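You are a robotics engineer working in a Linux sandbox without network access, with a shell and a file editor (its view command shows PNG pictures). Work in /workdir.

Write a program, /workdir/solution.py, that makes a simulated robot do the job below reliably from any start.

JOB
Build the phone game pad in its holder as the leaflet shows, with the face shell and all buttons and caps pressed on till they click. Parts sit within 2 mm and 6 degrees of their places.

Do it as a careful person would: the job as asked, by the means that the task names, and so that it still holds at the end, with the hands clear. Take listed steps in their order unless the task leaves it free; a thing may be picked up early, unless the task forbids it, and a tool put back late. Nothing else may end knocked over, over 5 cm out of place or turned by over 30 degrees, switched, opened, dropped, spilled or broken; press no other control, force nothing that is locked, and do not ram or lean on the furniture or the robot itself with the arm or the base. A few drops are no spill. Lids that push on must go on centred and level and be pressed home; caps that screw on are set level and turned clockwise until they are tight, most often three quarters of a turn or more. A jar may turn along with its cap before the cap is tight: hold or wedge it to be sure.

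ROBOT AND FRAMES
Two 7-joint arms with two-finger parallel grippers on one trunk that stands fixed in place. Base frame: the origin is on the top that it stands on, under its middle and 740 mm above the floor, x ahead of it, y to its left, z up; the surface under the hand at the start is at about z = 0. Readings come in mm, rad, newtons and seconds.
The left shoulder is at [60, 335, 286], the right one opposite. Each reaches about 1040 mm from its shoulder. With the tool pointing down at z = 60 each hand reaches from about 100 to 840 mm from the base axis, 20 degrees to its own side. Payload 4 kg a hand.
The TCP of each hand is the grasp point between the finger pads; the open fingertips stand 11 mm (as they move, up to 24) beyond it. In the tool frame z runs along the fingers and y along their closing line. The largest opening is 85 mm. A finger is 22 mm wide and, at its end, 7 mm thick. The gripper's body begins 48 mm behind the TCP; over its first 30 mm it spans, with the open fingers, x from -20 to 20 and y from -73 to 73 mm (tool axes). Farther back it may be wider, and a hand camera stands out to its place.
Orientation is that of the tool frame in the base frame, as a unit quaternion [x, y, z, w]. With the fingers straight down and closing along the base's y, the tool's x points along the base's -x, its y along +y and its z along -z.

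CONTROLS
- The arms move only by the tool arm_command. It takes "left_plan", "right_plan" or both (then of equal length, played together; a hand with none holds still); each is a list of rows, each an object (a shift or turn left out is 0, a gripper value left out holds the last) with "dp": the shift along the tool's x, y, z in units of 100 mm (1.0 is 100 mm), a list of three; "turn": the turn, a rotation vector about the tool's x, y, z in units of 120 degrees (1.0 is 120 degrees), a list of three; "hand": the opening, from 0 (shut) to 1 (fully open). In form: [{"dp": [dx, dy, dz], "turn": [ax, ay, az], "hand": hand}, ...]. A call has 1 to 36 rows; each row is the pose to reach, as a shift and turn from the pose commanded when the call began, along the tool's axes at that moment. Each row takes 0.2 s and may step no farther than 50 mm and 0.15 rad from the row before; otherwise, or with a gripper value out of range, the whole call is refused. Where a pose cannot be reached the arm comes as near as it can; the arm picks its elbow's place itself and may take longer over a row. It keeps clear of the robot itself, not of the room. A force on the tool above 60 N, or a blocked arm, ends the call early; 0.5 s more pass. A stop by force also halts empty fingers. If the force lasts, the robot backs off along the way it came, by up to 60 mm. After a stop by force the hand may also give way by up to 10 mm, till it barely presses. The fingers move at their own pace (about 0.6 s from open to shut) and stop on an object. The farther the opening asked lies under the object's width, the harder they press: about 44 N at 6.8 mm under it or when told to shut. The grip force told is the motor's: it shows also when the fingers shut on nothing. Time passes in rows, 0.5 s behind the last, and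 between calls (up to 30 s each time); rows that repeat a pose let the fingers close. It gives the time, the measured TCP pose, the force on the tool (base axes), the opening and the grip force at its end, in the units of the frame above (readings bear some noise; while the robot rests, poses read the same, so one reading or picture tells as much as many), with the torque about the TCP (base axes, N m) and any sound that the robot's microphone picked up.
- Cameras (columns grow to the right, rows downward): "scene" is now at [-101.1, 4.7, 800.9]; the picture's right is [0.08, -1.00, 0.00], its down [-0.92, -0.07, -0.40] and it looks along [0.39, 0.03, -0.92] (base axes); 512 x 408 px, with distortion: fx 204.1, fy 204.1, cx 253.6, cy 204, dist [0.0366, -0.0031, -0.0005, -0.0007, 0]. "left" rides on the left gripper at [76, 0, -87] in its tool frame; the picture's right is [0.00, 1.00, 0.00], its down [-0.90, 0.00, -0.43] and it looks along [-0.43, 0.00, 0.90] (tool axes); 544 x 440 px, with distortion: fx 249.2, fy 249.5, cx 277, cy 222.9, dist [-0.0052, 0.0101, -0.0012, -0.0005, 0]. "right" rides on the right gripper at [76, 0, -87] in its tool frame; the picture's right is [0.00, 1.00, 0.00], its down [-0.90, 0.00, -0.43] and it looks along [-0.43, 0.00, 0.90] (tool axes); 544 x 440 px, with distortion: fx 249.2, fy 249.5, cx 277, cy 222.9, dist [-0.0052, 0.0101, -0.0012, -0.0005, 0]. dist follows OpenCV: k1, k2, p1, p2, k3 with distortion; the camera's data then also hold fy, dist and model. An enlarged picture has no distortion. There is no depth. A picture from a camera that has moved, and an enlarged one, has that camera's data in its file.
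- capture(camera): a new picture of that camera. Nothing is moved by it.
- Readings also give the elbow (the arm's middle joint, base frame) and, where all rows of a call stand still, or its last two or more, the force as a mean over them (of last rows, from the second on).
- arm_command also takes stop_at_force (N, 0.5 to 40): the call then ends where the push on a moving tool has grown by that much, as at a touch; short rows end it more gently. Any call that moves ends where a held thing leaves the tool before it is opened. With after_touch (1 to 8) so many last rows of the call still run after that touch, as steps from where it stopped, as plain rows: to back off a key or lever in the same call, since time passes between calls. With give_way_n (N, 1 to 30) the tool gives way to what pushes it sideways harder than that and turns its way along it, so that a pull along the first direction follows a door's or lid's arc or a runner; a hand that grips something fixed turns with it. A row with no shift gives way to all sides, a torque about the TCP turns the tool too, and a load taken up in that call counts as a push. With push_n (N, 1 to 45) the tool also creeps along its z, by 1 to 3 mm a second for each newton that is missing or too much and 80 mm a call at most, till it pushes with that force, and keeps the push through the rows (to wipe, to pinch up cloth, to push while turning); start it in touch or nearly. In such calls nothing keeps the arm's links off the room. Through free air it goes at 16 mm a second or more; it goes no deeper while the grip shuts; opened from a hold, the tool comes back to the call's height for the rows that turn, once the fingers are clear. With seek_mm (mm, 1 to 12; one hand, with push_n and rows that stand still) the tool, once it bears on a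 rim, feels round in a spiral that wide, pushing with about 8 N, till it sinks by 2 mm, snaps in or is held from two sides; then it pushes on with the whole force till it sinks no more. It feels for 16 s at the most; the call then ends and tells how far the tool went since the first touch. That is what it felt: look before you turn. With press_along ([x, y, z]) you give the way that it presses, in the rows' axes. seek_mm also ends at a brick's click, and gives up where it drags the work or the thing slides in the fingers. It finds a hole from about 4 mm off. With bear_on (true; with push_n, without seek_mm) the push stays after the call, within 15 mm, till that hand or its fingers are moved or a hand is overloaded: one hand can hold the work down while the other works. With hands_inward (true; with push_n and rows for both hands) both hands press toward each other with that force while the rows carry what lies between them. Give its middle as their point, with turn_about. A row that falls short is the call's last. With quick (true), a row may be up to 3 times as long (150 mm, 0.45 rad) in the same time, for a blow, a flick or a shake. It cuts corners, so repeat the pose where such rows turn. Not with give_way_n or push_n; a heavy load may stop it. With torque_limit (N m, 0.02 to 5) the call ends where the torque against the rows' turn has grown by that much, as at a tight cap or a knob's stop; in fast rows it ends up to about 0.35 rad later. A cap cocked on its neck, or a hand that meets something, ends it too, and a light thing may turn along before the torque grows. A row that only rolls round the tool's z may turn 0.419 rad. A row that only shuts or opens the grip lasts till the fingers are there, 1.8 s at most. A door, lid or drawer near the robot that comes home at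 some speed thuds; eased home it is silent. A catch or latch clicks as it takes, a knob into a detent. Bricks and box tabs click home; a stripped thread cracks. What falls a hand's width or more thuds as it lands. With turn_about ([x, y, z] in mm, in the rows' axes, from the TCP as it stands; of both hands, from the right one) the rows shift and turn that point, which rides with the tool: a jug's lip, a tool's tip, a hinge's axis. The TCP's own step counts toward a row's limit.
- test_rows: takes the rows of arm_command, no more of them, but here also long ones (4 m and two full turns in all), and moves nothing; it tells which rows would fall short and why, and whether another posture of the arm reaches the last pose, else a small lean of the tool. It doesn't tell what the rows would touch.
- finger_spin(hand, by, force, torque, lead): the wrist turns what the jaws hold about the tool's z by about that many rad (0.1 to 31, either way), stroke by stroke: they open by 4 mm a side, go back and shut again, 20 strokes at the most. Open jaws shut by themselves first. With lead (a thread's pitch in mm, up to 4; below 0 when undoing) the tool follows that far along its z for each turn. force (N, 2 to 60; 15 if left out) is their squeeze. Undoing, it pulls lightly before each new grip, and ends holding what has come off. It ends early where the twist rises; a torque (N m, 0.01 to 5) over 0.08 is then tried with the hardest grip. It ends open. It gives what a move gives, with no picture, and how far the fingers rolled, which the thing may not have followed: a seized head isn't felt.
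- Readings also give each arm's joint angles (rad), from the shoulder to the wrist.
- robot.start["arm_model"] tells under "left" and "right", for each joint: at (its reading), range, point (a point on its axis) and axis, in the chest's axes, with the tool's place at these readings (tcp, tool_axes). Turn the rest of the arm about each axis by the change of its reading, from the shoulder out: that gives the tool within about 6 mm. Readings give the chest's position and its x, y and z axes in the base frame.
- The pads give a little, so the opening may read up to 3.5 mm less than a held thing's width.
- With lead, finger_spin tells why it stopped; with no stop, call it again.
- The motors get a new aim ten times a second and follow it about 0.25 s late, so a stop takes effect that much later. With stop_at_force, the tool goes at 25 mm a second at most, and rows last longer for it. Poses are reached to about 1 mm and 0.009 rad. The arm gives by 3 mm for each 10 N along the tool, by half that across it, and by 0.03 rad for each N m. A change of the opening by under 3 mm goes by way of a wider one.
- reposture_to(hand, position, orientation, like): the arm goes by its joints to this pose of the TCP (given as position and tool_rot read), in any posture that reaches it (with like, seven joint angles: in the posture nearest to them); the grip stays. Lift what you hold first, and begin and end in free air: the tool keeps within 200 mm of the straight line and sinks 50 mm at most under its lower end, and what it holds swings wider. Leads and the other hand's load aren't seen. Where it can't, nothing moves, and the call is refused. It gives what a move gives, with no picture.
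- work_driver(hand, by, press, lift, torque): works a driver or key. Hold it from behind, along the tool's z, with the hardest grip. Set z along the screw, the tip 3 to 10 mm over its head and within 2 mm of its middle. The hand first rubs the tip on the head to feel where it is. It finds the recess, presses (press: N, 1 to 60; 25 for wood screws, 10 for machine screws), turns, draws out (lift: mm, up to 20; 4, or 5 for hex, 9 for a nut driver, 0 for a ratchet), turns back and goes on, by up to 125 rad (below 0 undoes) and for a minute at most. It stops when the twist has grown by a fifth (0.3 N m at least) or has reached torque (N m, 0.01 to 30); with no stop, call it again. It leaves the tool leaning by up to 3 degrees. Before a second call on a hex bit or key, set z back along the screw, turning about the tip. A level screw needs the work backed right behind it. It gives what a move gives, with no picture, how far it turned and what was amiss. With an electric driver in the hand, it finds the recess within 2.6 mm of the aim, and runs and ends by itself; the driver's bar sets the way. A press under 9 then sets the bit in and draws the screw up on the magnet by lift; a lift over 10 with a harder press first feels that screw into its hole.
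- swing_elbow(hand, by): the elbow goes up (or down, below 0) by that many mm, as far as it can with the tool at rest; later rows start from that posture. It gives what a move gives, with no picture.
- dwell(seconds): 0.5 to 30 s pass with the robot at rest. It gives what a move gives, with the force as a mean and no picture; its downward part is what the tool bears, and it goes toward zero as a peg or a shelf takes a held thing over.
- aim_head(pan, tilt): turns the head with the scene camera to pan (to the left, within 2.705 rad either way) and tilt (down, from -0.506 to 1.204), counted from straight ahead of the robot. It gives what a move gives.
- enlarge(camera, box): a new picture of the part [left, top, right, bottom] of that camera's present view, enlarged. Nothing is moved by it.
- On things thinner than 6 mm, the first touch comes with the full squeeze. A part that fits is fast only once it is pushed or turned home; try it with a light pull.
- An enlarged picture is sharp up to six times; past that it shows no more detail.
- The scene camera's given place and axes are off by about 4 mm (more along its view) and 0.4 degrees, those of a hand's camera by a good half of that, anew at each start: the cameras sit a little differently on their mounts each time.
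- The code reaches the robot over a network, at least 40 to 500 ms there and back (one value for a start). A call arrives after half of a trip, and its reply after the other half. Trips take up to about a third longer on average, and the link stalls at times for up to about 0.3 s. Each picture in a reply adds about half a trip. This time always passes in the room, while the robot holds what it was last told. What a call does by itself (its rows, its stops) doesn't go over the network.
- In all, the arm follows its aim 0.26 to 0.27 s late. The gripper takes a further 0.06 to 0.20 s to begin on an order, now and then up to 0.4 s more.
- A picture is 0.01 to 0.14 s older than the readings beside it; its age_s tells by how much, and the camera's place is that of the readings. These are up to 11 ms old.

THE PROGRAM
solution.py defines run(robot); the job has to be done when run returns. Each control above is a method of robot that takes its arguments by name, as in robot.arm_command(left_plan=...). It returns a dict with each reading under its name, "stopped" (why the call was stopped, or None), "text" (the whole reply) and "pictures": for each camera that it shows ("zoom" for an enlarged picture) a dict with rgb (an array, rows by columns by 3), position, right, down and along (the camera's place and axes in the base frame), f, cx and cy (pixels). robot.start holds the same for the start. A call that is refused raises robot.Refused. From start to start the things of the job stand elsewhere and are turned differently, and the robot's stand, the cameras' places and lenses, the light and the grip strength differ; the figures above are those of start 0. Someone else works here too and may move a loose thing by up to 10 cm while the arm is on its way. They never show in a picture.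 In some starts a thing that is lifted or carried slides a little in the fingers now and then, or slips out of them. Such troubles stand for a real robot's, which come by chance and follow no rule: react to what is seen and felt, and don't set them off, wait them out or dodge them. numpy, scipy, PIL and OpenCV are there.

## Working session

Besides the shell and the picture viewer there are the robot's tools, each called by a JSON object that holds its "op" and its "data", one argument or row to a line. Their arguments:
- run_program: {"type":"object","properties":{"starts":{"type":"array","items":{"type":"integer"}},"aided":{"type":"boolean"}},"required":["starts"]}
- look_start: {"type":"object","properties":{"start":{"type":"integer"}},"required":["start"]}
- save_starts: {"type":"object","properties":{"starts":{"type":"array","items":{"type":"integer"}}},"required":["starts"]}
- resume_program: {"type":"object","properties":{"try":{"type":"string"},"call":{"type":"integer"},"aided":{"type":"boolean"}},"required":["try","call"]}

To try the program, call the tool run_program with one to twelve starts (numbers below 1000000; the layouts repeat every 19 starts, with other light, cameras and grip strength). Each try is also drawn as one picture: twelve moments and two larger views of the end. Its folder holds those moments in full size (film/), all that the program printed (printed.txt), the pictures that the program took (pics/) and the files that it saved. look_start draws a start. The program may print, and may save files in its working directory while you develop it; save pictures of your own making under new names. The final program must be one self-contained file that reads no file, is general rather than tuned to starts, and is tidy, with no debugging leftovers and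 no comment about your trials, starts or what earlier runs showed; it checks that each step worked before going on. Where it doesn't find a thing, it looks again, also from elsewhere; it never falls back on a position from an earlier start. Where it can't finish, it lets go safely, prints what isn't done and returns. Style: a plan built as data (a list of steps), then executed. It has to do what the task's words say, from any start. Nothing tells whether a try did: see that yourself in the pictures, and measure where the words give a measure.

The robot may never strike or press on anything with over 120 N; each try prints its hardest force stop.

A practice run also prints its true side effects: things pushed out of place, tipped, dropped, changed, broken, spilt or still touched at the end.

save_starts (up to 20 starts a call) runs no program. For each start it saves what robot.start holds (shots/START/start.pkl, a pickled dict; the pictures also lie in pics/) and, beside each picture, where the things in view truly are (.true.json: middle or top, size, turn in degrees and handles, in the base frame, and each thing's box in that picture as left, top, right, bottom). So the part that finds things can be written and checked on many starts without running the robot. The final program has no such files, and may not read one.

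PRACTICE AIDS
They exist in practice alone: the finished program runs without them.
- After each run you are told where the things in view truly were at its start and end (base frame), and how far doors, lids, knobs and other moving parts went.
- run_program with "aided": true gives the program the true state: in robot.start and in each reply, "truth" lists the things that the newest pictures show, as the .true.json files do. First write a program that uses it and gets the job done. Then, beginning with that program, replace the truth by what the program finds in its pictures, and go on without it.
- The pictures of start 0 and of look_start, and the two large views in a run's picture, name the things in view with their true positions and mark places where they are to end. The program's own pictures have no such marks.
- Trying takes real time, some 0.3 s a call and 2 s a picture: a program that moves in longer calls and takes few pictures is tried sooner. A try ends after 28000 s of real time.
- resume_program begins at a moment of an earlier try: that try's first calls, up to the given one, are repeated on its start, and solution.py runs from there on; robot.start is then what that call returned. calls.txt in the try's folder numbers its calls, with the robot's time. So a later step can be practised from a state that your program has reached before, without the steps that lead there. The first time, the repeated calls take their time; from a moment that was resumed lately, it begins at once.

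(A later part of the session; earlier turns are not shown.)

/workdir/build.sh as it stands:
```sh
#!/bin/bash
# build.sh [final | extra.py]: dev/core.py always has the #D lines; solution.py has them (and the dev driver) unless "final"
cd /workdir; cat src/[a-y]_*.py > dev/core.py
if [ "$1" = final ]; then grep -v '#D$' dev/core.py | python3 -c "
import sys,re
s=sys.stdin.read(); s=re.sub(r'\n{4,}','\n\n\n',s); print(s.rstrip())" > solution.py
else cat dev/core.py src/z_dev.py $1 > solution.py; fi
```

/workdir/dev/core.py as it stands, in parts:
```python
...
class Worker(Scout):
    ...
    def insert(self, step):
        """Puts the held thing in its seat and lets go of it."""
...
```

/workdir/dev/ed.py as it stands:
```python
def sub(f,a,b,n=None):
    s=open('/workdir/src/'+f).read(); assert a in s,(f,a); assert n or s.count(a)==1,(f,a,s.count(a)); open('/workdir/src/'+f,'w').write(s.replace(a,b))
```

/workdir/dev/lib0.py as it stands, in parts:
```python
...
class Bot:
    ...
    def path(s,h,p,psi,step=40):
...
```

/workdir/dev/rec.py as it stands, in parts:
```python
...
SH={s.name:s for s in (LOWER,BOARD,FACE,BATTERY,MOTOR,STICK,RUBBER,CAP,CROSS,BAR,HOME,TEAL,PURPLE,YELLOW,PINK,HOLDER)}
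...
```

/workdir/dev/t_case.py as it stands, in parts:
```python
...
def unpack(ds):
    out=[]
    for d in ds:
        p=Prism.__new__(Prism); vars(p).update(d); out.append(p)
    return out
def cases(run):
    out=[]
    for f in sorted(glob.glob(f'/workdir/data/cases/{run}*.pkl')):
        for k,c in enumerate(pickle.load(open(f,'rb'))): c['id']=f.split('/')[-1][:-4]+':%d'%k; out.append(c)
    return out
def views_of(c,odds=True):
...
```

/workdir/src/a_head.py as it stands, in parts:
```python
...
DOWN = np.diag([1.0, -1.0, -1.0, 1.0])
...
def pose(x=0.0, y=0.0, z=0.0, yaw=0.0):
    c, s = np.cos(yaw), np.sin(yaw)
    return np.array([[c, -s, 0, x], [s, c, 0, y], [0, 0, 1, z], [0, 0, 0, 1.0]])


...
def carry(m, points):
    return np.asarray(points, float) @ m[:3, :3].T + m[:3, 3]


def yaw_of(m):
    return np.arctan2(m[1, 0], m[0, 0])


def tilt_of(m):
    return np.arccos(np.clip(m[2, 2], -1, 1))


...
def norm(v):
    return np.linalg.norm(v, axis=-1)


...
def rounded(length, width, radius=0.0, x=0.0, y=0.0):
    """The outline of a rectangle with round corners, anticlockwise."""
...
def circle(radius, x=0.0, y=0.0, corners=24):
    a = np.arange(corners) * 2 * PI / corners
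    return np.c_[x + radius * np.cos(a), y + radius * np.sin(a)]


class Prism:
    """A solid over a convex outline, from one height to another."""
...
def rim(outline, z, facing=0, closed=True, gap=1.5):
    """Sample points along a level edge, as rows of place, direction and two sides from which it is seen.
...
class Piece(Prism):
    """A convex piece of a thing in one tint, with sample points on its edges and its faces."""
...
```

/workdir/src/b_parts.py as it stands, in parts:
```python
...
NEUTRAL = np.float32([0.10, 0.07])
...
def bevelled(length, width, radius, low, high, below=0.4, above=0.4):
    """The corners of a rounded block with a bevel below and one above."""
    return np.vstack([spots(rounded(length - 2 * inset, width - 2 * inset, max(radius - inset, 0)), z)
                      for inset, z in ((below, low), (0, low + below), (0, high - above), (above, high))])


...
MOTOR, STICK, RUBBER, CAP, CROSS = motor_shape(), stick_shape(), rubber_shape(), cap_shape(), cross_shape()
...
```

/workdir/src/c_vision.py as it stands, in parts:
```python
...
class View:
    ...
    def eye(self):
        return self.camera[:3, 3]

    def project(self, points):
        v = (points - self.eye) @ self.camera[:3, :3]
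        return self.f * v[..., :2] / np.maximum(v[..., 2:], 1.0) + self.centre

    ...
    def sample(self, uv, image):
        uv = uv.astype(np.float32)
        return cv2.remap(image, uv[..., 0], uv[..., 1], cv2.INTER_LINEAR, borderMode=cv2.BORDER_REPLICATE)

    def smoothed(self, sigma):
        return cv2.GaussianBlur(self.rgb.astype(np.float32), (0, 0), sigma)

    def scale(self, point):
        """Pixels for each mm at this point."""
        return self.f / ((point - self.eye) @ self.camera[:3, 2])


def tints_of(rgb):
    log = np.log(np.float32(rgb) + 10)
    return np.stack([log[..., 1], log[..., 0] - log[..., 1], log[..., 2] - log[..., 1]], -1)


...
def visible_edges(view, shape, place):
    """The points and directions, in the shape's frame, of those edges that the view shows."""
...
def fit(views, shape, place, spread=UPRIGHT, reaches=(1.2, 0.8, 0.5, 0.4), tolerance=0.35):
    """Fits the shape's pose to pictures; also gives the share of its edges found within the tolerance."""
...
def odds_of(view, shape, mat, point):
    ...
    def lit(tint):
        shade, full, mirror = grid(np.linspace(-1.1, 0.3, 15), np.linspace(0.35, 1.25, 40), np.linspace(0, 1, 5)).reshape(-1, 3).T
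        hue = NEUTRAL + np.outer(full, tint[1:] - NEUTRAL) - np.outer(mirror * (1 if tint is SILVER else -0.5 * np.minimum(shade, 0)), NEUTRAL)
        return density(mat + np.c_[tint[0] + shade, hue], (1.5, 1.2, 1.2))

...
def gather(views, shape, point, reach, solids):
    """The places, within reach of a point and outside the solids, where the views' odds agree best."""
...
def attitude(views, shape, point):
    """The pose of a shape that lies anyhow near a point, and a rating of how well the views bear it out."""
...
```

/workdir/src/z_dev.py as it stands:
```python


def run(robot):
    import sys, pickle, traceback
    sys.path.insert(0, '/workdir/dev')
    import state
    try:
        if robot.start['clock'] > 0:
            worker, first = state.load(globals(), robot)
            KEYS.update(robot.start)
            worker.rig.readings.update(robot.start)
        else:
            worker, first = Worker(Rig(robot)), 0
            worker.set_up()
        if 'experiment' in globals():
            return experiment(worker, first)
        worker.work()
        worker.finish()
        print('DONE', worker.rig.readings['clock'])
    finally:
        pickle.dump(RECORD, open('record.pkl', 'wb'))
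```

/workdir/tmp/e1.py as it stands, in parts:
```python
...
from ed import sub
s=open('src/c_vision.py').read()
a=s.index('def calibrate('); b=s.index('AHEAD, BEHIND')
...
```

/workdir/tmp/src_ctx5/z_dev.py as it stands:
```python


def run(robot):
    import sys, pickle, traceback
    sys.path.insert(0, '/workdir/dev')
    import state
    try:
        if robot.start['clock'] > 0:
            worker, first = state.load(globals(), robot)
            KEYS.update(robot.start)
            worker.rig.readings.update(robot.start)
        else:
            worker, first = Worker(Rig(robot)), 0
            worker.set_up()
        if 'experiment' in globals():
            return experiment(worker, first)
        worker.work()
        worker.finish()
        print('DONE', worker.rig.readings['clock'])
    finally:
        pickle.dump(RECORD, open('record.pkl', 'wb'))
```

View /workdir/tmp/rec.png

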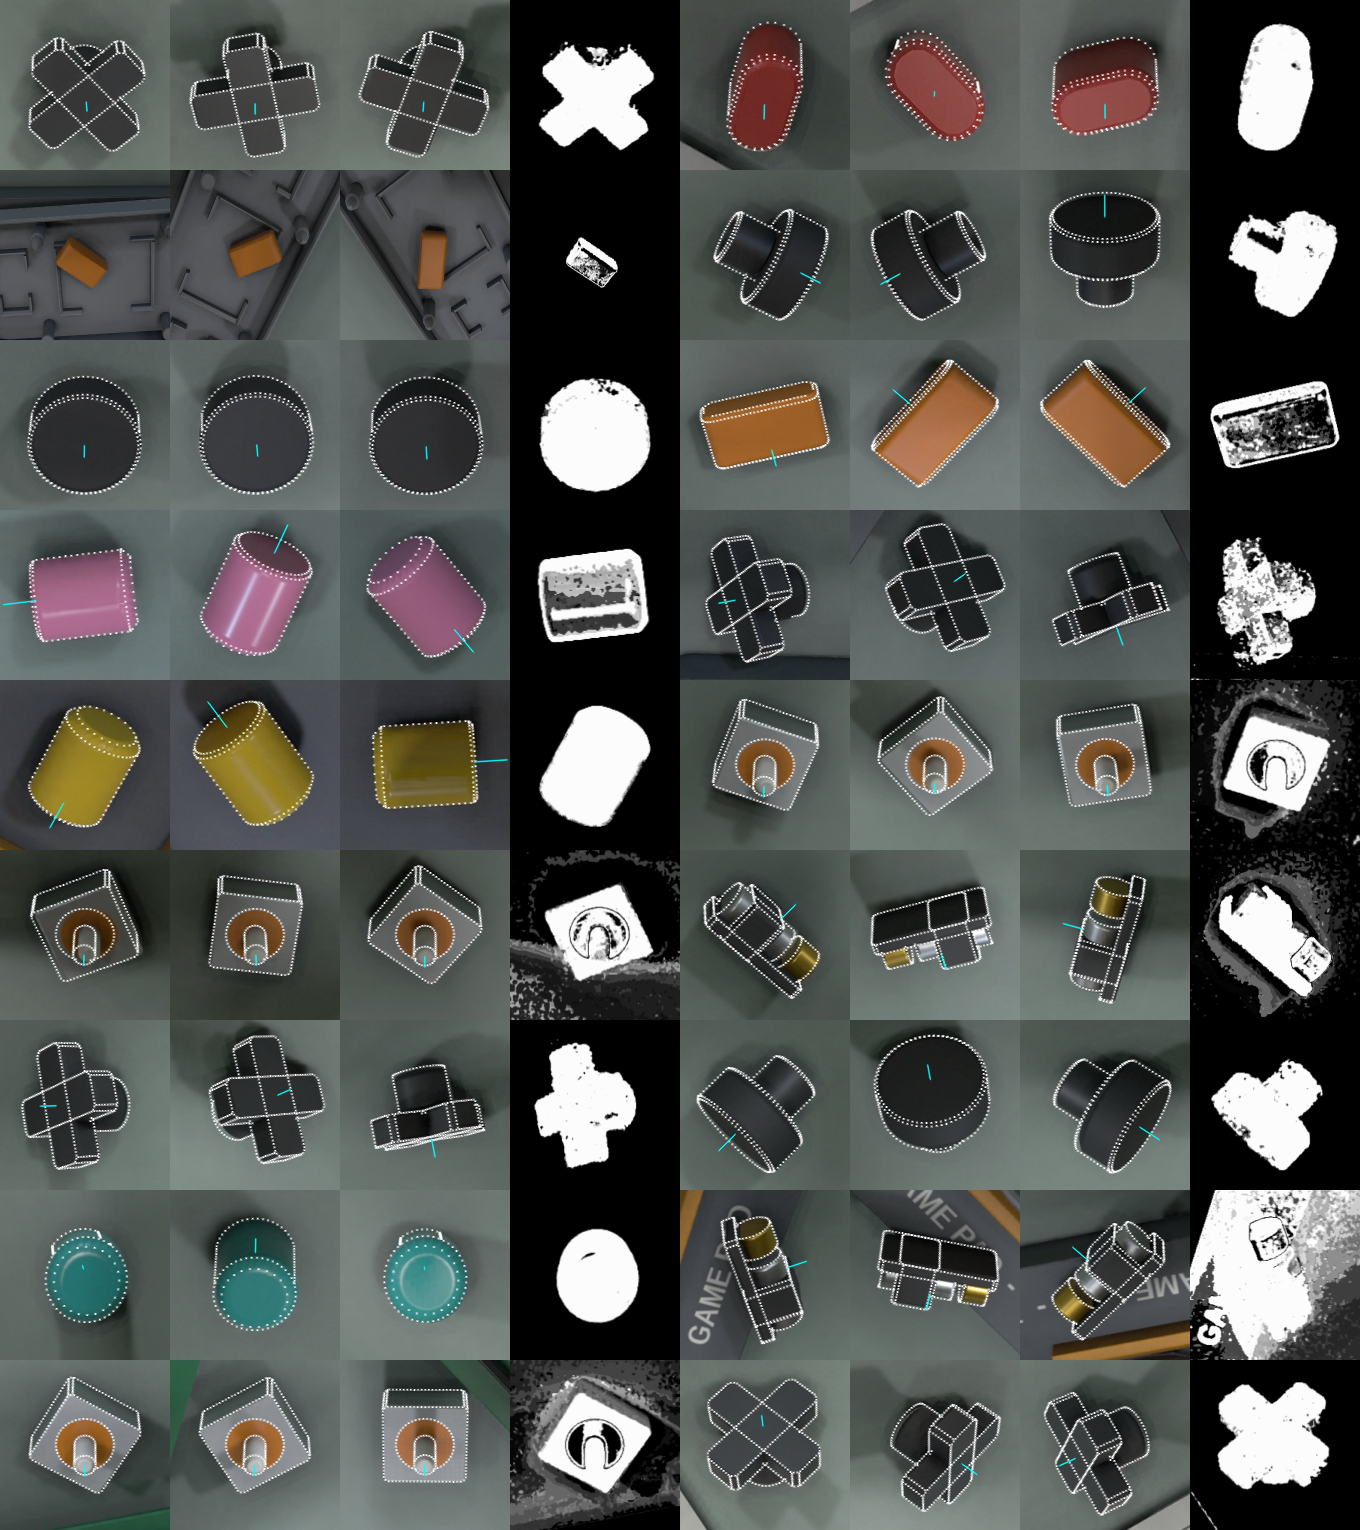

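```bash
cd /workdir; cat > tmp/v.py <<'E'
import sys; sys.path.insert(0,'/workdir/dev')
from t_case import *
for c in sorted(cases('01'),key=lambda c:c['shape']):
    sh=SH[c['shape']]
    if c['reach']>100 or sh in (MOTOR,STICK): continue
    vs=views_of(c,False); p=np.array(c['truth'][0][1] if c['truth'] and norm(np.array(c['truth'][0][1])-c['point'])<12 else c['point'],float)
    T=[]
    for v in vs:
        r=int(v.scale(p)*2.5); u=np.int32(v.project(p)); T.append((tints_of(v.smoothed(1))[u[1]-r:u[1]+r,u[0]-r:u[0]+r]-c['mat']).reshape(-1,3))
    T=np.vstack(T); h=np.array(sh.patches[0][0][1:])-NEUTRAL; s=T[:,1:]-NEUTRAL
    print(c['id'],sh.name[:6],'mat',c['mat'],'light',np.percentile(T[:,0],[10,90])-sh.patches[0][0][0],'full',np.percentile(s@h/(h@h),[10,90]) if norm(h)>.1 else '','hue',np.median(T[:,1:],0),'off',np.percentile((s[:,0]*h[1]-s[:,1]*h[0])/norm(h),[10,90]))
E
python3 tmp/v.py | grep -v "thumb\|direct" | cut -c1-150
```

```text
016_23:1 batter mat [ 4.79 -0.12 -0.05] light [-0.29 -0.15] full  hue [0.09 0.06] off [0.01 0.02]
017_25:15 contac mat [ 4.87 -0.11 -0.06] light [-2.56 -0.23] full [0.05 1.03] hue [-0.11  0.13] off [-0.02  0.04]
016_20:0 home b mat [ 4.56 -0.1  -0.05] light [-0.39  0.17] full [0.68 1.11] hue [ 1.05 -0.02] off [-0.02  0.06]
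016_23:0 home b mat [ 4.79 -0.12 -0.05] light [-0.74 -0.22] full [0.8  1.09] hue [ 1.09 -0.04] off [-0.01  0.08]
017_20:3 home b mat [ 4.56 -0.1  -0.05] light [-0.44  0.19] full [0.74 1.08] hue [ 0.92 -0.02] off [0.01 0.07]
017_25:9 home b mat [ 4.86 -0.12 -0.03] light [-0.53 -0.  ] full [0.88 1.19] hue [ 1.15 -0.06] off [0.03 0.1 ]
016_21:1 pink b mat [ 4.64 -0.1  -0.02] light [-0.55 -0.07] full [1.05 1.4 ] hue [0.66 0.36] off [-0.05 -0.  ]
017_21:5 pink b mat [ 4.69 -0.14  0.01] light [-0.44 -0.01] full [1.14 1.44] hue [0.7  0.33] off [0.   0.05]
016_22:0 purple mat [ 4.7  -0.15 -0.03] light [-0.68 -0.22] full [0.71 1.04] hue [0.55 0.8 ] off [-0.04  0.01]
016_22:1 should mat [ 4.7  -0.15 -0.03] light [-0.21 -0.1 ] full [-0.01  0.01] hue [-0.   -0.01] off [0.12 0.14]
016_23:2 should mat [ 4.79 -0.12 -0.05] light [-0.52 -0.06] full [0.81 1.19] hue [ 0.62 -0.58] off [-0.1   0.09]
016_25:0 should mat [ 4.85 -0.12 -0.03] light [-0.6  -0.15] full [1.05 1.24] hue [ 0.66 -0.78] off [-0.01  0.12]
017_20:6 should mat [ 4.56 -0.1  -0.05] light [-0.31 -0.13] full [0.81 1.25] hue [ 0.68 -0.86] off [-0.09  0.1 ]
017_21:3 should mat [ 4.63 -0.1  -0.02] light [-0.21 -0.01] full [0.83 1.28] hue [ 0.65 -0.57] off [-0.1   0.11]
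017_25:7 should mat [ 4.86 -0.12 -0.03] light [-0.82 -0.12] full [1.   1.38] hue [ 0.68 -0.89] off [-0.01  0.16]
016_24:0 teal b mat [ 4.61 -0.11 -0.04] light [-0.84 -0.25] full [0.1  1.09] hue [-0.55  0.  ] off [-0.07  0.  ]
017_23:11 teal b mat [ 4.79 -0.12 -0.05] light [-0.42 -0.02] full [0.62 1.26] hue [-0.88  0.03] off [-0.02  0.01]
016_20:2 yellow mat [ 4.75 -0.1  -0.07] light [-0.61 -0.08] full [0.85 1.14] hue [ 0.29 -1.36] off [-0.01  0.03]
017_21:9 yellow mat [ 4.63 -0.1  -0.02] light [-0.89 -0.15] full [0.76 1.12] hue [ 0.3  -1.26] off [-0.06  0.  ]
```

```bash
cd /workdir; python3 - <<'E'
import sys,re; sys.path.insert(0,'dev')
from ed import sub
sub('c_vision.py',"np.linspace(0.35, 1.25, 40)","np.linspace(0.35, 1.45, 30)")
sub('c_vision.py',"hue], (1.5, 1.2, 1.2))","hue], 1.2 + 2 * norm(tint[1:] - NEUTRAL))")
E
./build.sh; cat > tmp/fitshape.py <<'E'
import sys; sys.path.insert(0,'/workdir/dev')
from t_case import *
from scipy import optimize
def strength(vs,sh,place):
    tot=[]
    for v in vs:
        p,al=visible_edges(v,sh,place); uv=v.project(carry(place,p)); t=v.project(carry(place,p+.3*al))-uv; n=t[:,::-1]*[1,-1]/norm(t)[:,None]
        a,b=(v.sample((uv+k*n)[None],v.sm)[0] for k in (-.6,.6)); s=norm(a-b)/(norm(a+b)/2+20); tot.append(s/(s+.06))
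    return np.concatenate(tot).mean()
def mk(base,pieces):
    s=copy(base.tumbled); s.solids=[Piece(c,(0,0,0),.5) for c in pieces]; s.edges=np.vstack([p.edges for p in s.solids]); return s
MODELS={'button':([10,12,1,.4],lambda d,h,b,a:[bevelled(d,d,d/2,0,h,b,a)]),
 'home':([14,8,3.9,11,1,.4],lambda l,w,r,h,b,a:[bevelled(l,w,min(r,w/2-.01),0,h,b,a)]),
 'bar':([22,6,2,12,.9,.4],lambda l,w,r,h,b,a:[bevelled(l,w,r,0,h,b,a)]),
 'cap':([18,7.5,15,.4,.4,9.5],lambda d,z,h,b,a,s:[bevelled(d,d,d/2,z,h,b,a),bevelled(s,s,s/2,0,z+1)]),
 'cross':([25,8,9,14.6,11.4],lambda l,w,z,h,s:[Prism(rounded(l,w,.5),z,h).corners,Prism(rounded(w,l,.5),z,h).corners,Prism(circle(s/2),0,z+1).corners])}
def job(name):
    x,f=MODELS[name]; x=np.array(x,float); data=[]
    for c in cases('01'):
        if c['reach']>100 or name not in c['shape'] or (name=='button' and 'home' in c['shape']): continue
        sh=SH[c['shape']]; vs=views_of(c); ps=gather(vs,sh,c['point'],c['reach'],unpack(c['fixed']))
        if not len(ps): continue
        place,m=attitude(vs,sh,ps[0])
        if m<.6: continue
        true=c['truth'][0][3] if c['id'][:3]=='017' else 0
        if abs(np.degrees(tilt_of(place))-true)>120: place=place@pose(*sh.middle)@DOWN@pose(*-sh.middle)
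        for v in vs: v.sm=v.smoothed(.7)
        data.append([c['id'],vs,sh,place])
    def score(x):
        s=mk(data[0][2],f(*x)); return np.mean([strength(d[1],s,fit(d[1],s,d[3],(3,3,3,.2,.2,.2),(.4,.25))[0]) for d in data])
    best=score(x); print(name,len(data),'start',round(best,3),flush=True)
    for step in (.3,.15):
      for _ in range(2):
        for k in range(len(x)):
            for sg in (1,-1):
                y=x.copy(); y[k]+=sg*step
                if y.min()<.1: continue
                sc=score(y)
                if sc>best: best,x=sc,y; break
    s=mk(data[0][2],f(*x)); out=[]
    for i,vs,sh,place in data:
        r=[fit(vs,s,place@pose(*sh.middle)@fl@pose(*-sh.middle),(3,3,3,.2,.2,.2),(1,.7,.5,.3,.25),.15) for fl in (np.eye(4),DOWN)]
        out.append('%s t%.0f %.2f/%.2f (%.2f/%.2f)'%(i[4:],np.degrees(tilt_of(place)),*[strength(vs,s,p) for p,_ in r],*[m for _,m in r]))
    print(name,x,round(best,3),*(out if name not in('cap','cross') else []),sep='\n   ',flush=True)
from multiprocessing import Pool
Pool(2).map(job,list(MODELS),1)
E
time python3 tmp/fitshape.py 2>&1 | cut -c1-150 | tail -50
```

```text
home 4 start 0.583
button 7 start 0.575
home
   [13.7   7.7   3.6  10.85  0.85  0.1 ]
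   0.607
   20:0 t3 0.58/0.48 (0.58/0.46)
   23:0 t2 0.55/0.46 (0.53/0.41)
   20:3 t179 0.63/0.64 (0.77/0.77)
   25:9 t91 0.69/0.61 (0.87/0.71)
button
   [10.   11.55  0.7   0.1 ]
   0.596
   20:2 t1 0.63/0.55 (0.68/0.62)
   21:1 t1 0.65/0.56 (0.82/0.66)
   22:0 t0 0.58/0.51 (0.77/0.66)
   24:0 t1 0.56/0.49 (0.74/0.65)
   21:5 t90 0.60/0.54 (0.77/0.60)
   21:9 t90 0.67/0.64 (0.79/0.69)
   23:11 t180 0.48/0.52 (0.50/0.58)
bar 5 start 0.587
bar
   [22.    6.3   2.3  11.55  0.75  0.1 ]
   0.645
   23:2 t1 0.64/0.51 (0.55/0.45)
   25:0 t1 0.68/0.54 (0.62/0.47)
   20:6 t101 0.55/0.66 (0.46/0.60)
   21:3 t99 0.61/0.65 (0.61/0.64)
   25:7 t1 0.72/0.57 (0.76/0.53)
cap 6 start 0.583
cap
   [17.85  7.5  14.55  0.7   0.1   8.9 ]
   0.645
cross 5 start 0.529
cross
   [24.4   8.15  9.3  14.6  11.1 ]
   0.564
real	0m41.844s
user	1m10.380s
sys	0m0.682s
```

```bash
cd /workdir; cat > tmp/prof.py <<'E'
import sys; sys.path.insert(0,'/workdir/dev')
from t_case import *
np.set_printoptions(precision=0,linewidth=200)
D={'home':(14,8,3.9),'bar':(22,6,2),'button':(10,10,5)}
for c in sorted(cases('01'),key=lambda c:c['shape'][-8:]):
    k=[k for k in D if k in c['shape']]
    if c['reach']>100 or not k: continue
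    l,w,r=D[k[0]]; sh=SH[c['shape']]; vs=views_of(c); ps=gather(vs,sh,c['point'],c['reach'],unpack(c['fixed']))
    if not len(ps): continue
    place,m=attitude(vs,sh,ps[0]); t=np.degrees(tilt_of(place))
    if m<.6 or 20<t<160: continue
    if t>90: place=place@pose(*sh.middle)@DOWN@pose(*-sh.middle)
    place=pose(*carry(place,sh.middle)[:2],0,yaw_of(place))
    row=[]
    for d in np.arange(0,2,.125):
        e=rim(rounded(l-2*d,w-2*d,max(r-d,0)),sh.height,gap=.5); tot=[]
        for v in vs:
            uv=v.project(carry(place,e[:,:3])); tt=v.project(carry(place,e[:,:3]+.3*e[:,3:6]))-uv; n=tt[:,::-1]*[1,-1]/norm(tt)[:,None]; sm=v.smoothed(.7)
            a,b=(v.sample((uv+k*n)[None],sm)[0] for k in (-.6,.6)); tot.append(norm(a-b)/(norm(a+b)/2+20))
        row.append(np.mean(np.sqrt(np.concatenate(tot)))**2*1000)
    print(c['id'].ljust(9),sh.name[:6],str(c['truth'][0][3] if c['id'][:3]=='017' else 0).ljust(3),np.array(row).astype(int))
E
python3 tmp/prof.py | cut -c1-150
```

```text
016_20:0  home b 0   [80 87 76 62 50 39 27 19 12  7  5  4  4  3  4  4]
016_22:0  purple 0   [93 88 76 53 33 23 20 15 13 11  8  5  4  3  3  3]
016_23:0  home b 0   [70 68 62 55 46 37 28 19 11  8  6  5  4  4  4  4]
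017_20:3  home b 180 [115 108 101  85  65  53  48  58  69  59  31  15   9   5   4   4]
016_21:1  pink b 0   [117 123  96  62  31  15  17  16  13  15   9   4   3   2   2   2]
016_24:0  teal b 0   [62 69 68 54 37 29 24 17 18 16 11  6  5  4  4  3]
017_23:11 teal b 180 [59 63 64 60 52 48 41 32 26 24 31 36 30 34 37 41]
016_23:2  should 0   [105  95  78  53  22  11   6   4   3   2   2   2   2   2   2   2]
016_25:0  should 0   [135 134 102  59  19   8   5   3   3   2   2   2   2   2   2   2]
017_25:7  should 0   [145 149 109  56  17   8   5   4   3   3   3   3   2   3   2   2]
016_20:2  yellow 0   [118 127 107  79  48  25  16  13  11  12   9   6   4   2   3   2]
```

```bash
cd /workdir && ls && wc -l src/* && cat build.sh
```

```text
__pycache__
build.sh
data
dev
mont.py
pics
runs
shots
solution.py
src
start0
states
tmp
   227 src/a_head.py
   207 src/b_parts.py
   409 src/c_vision.py
   248 src/d_robot.py
   145 src/e_table.py
   270 src/f_plan.py
   521 src/g_work.py
    21 src/z_dev.py
  2048 total
#!/bin/bash
# build.sh [final | extra.py]: dev/core.py always has the #D lines; solution.py has them (and the dev driver) unless "final"
cd /workdir; cat src/[a-y]_*.py > dev/core.py
if [ "$1" = final ]; then grep -v '#D$' dev/core.py | python3 -c "
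import sys,re
s=sys.stdin.read(); s=re.sub(r'\n{4,}','\n\n\n',s); print(s.rstrip())" > solution.py
else cat dev/core.py src/z_dev.py $1 > solution.py; fi
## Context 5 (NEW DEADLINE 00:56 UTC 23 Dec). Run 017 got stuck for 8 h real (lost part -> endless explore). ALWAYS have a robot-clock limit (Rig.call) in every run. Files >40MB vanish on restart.
```

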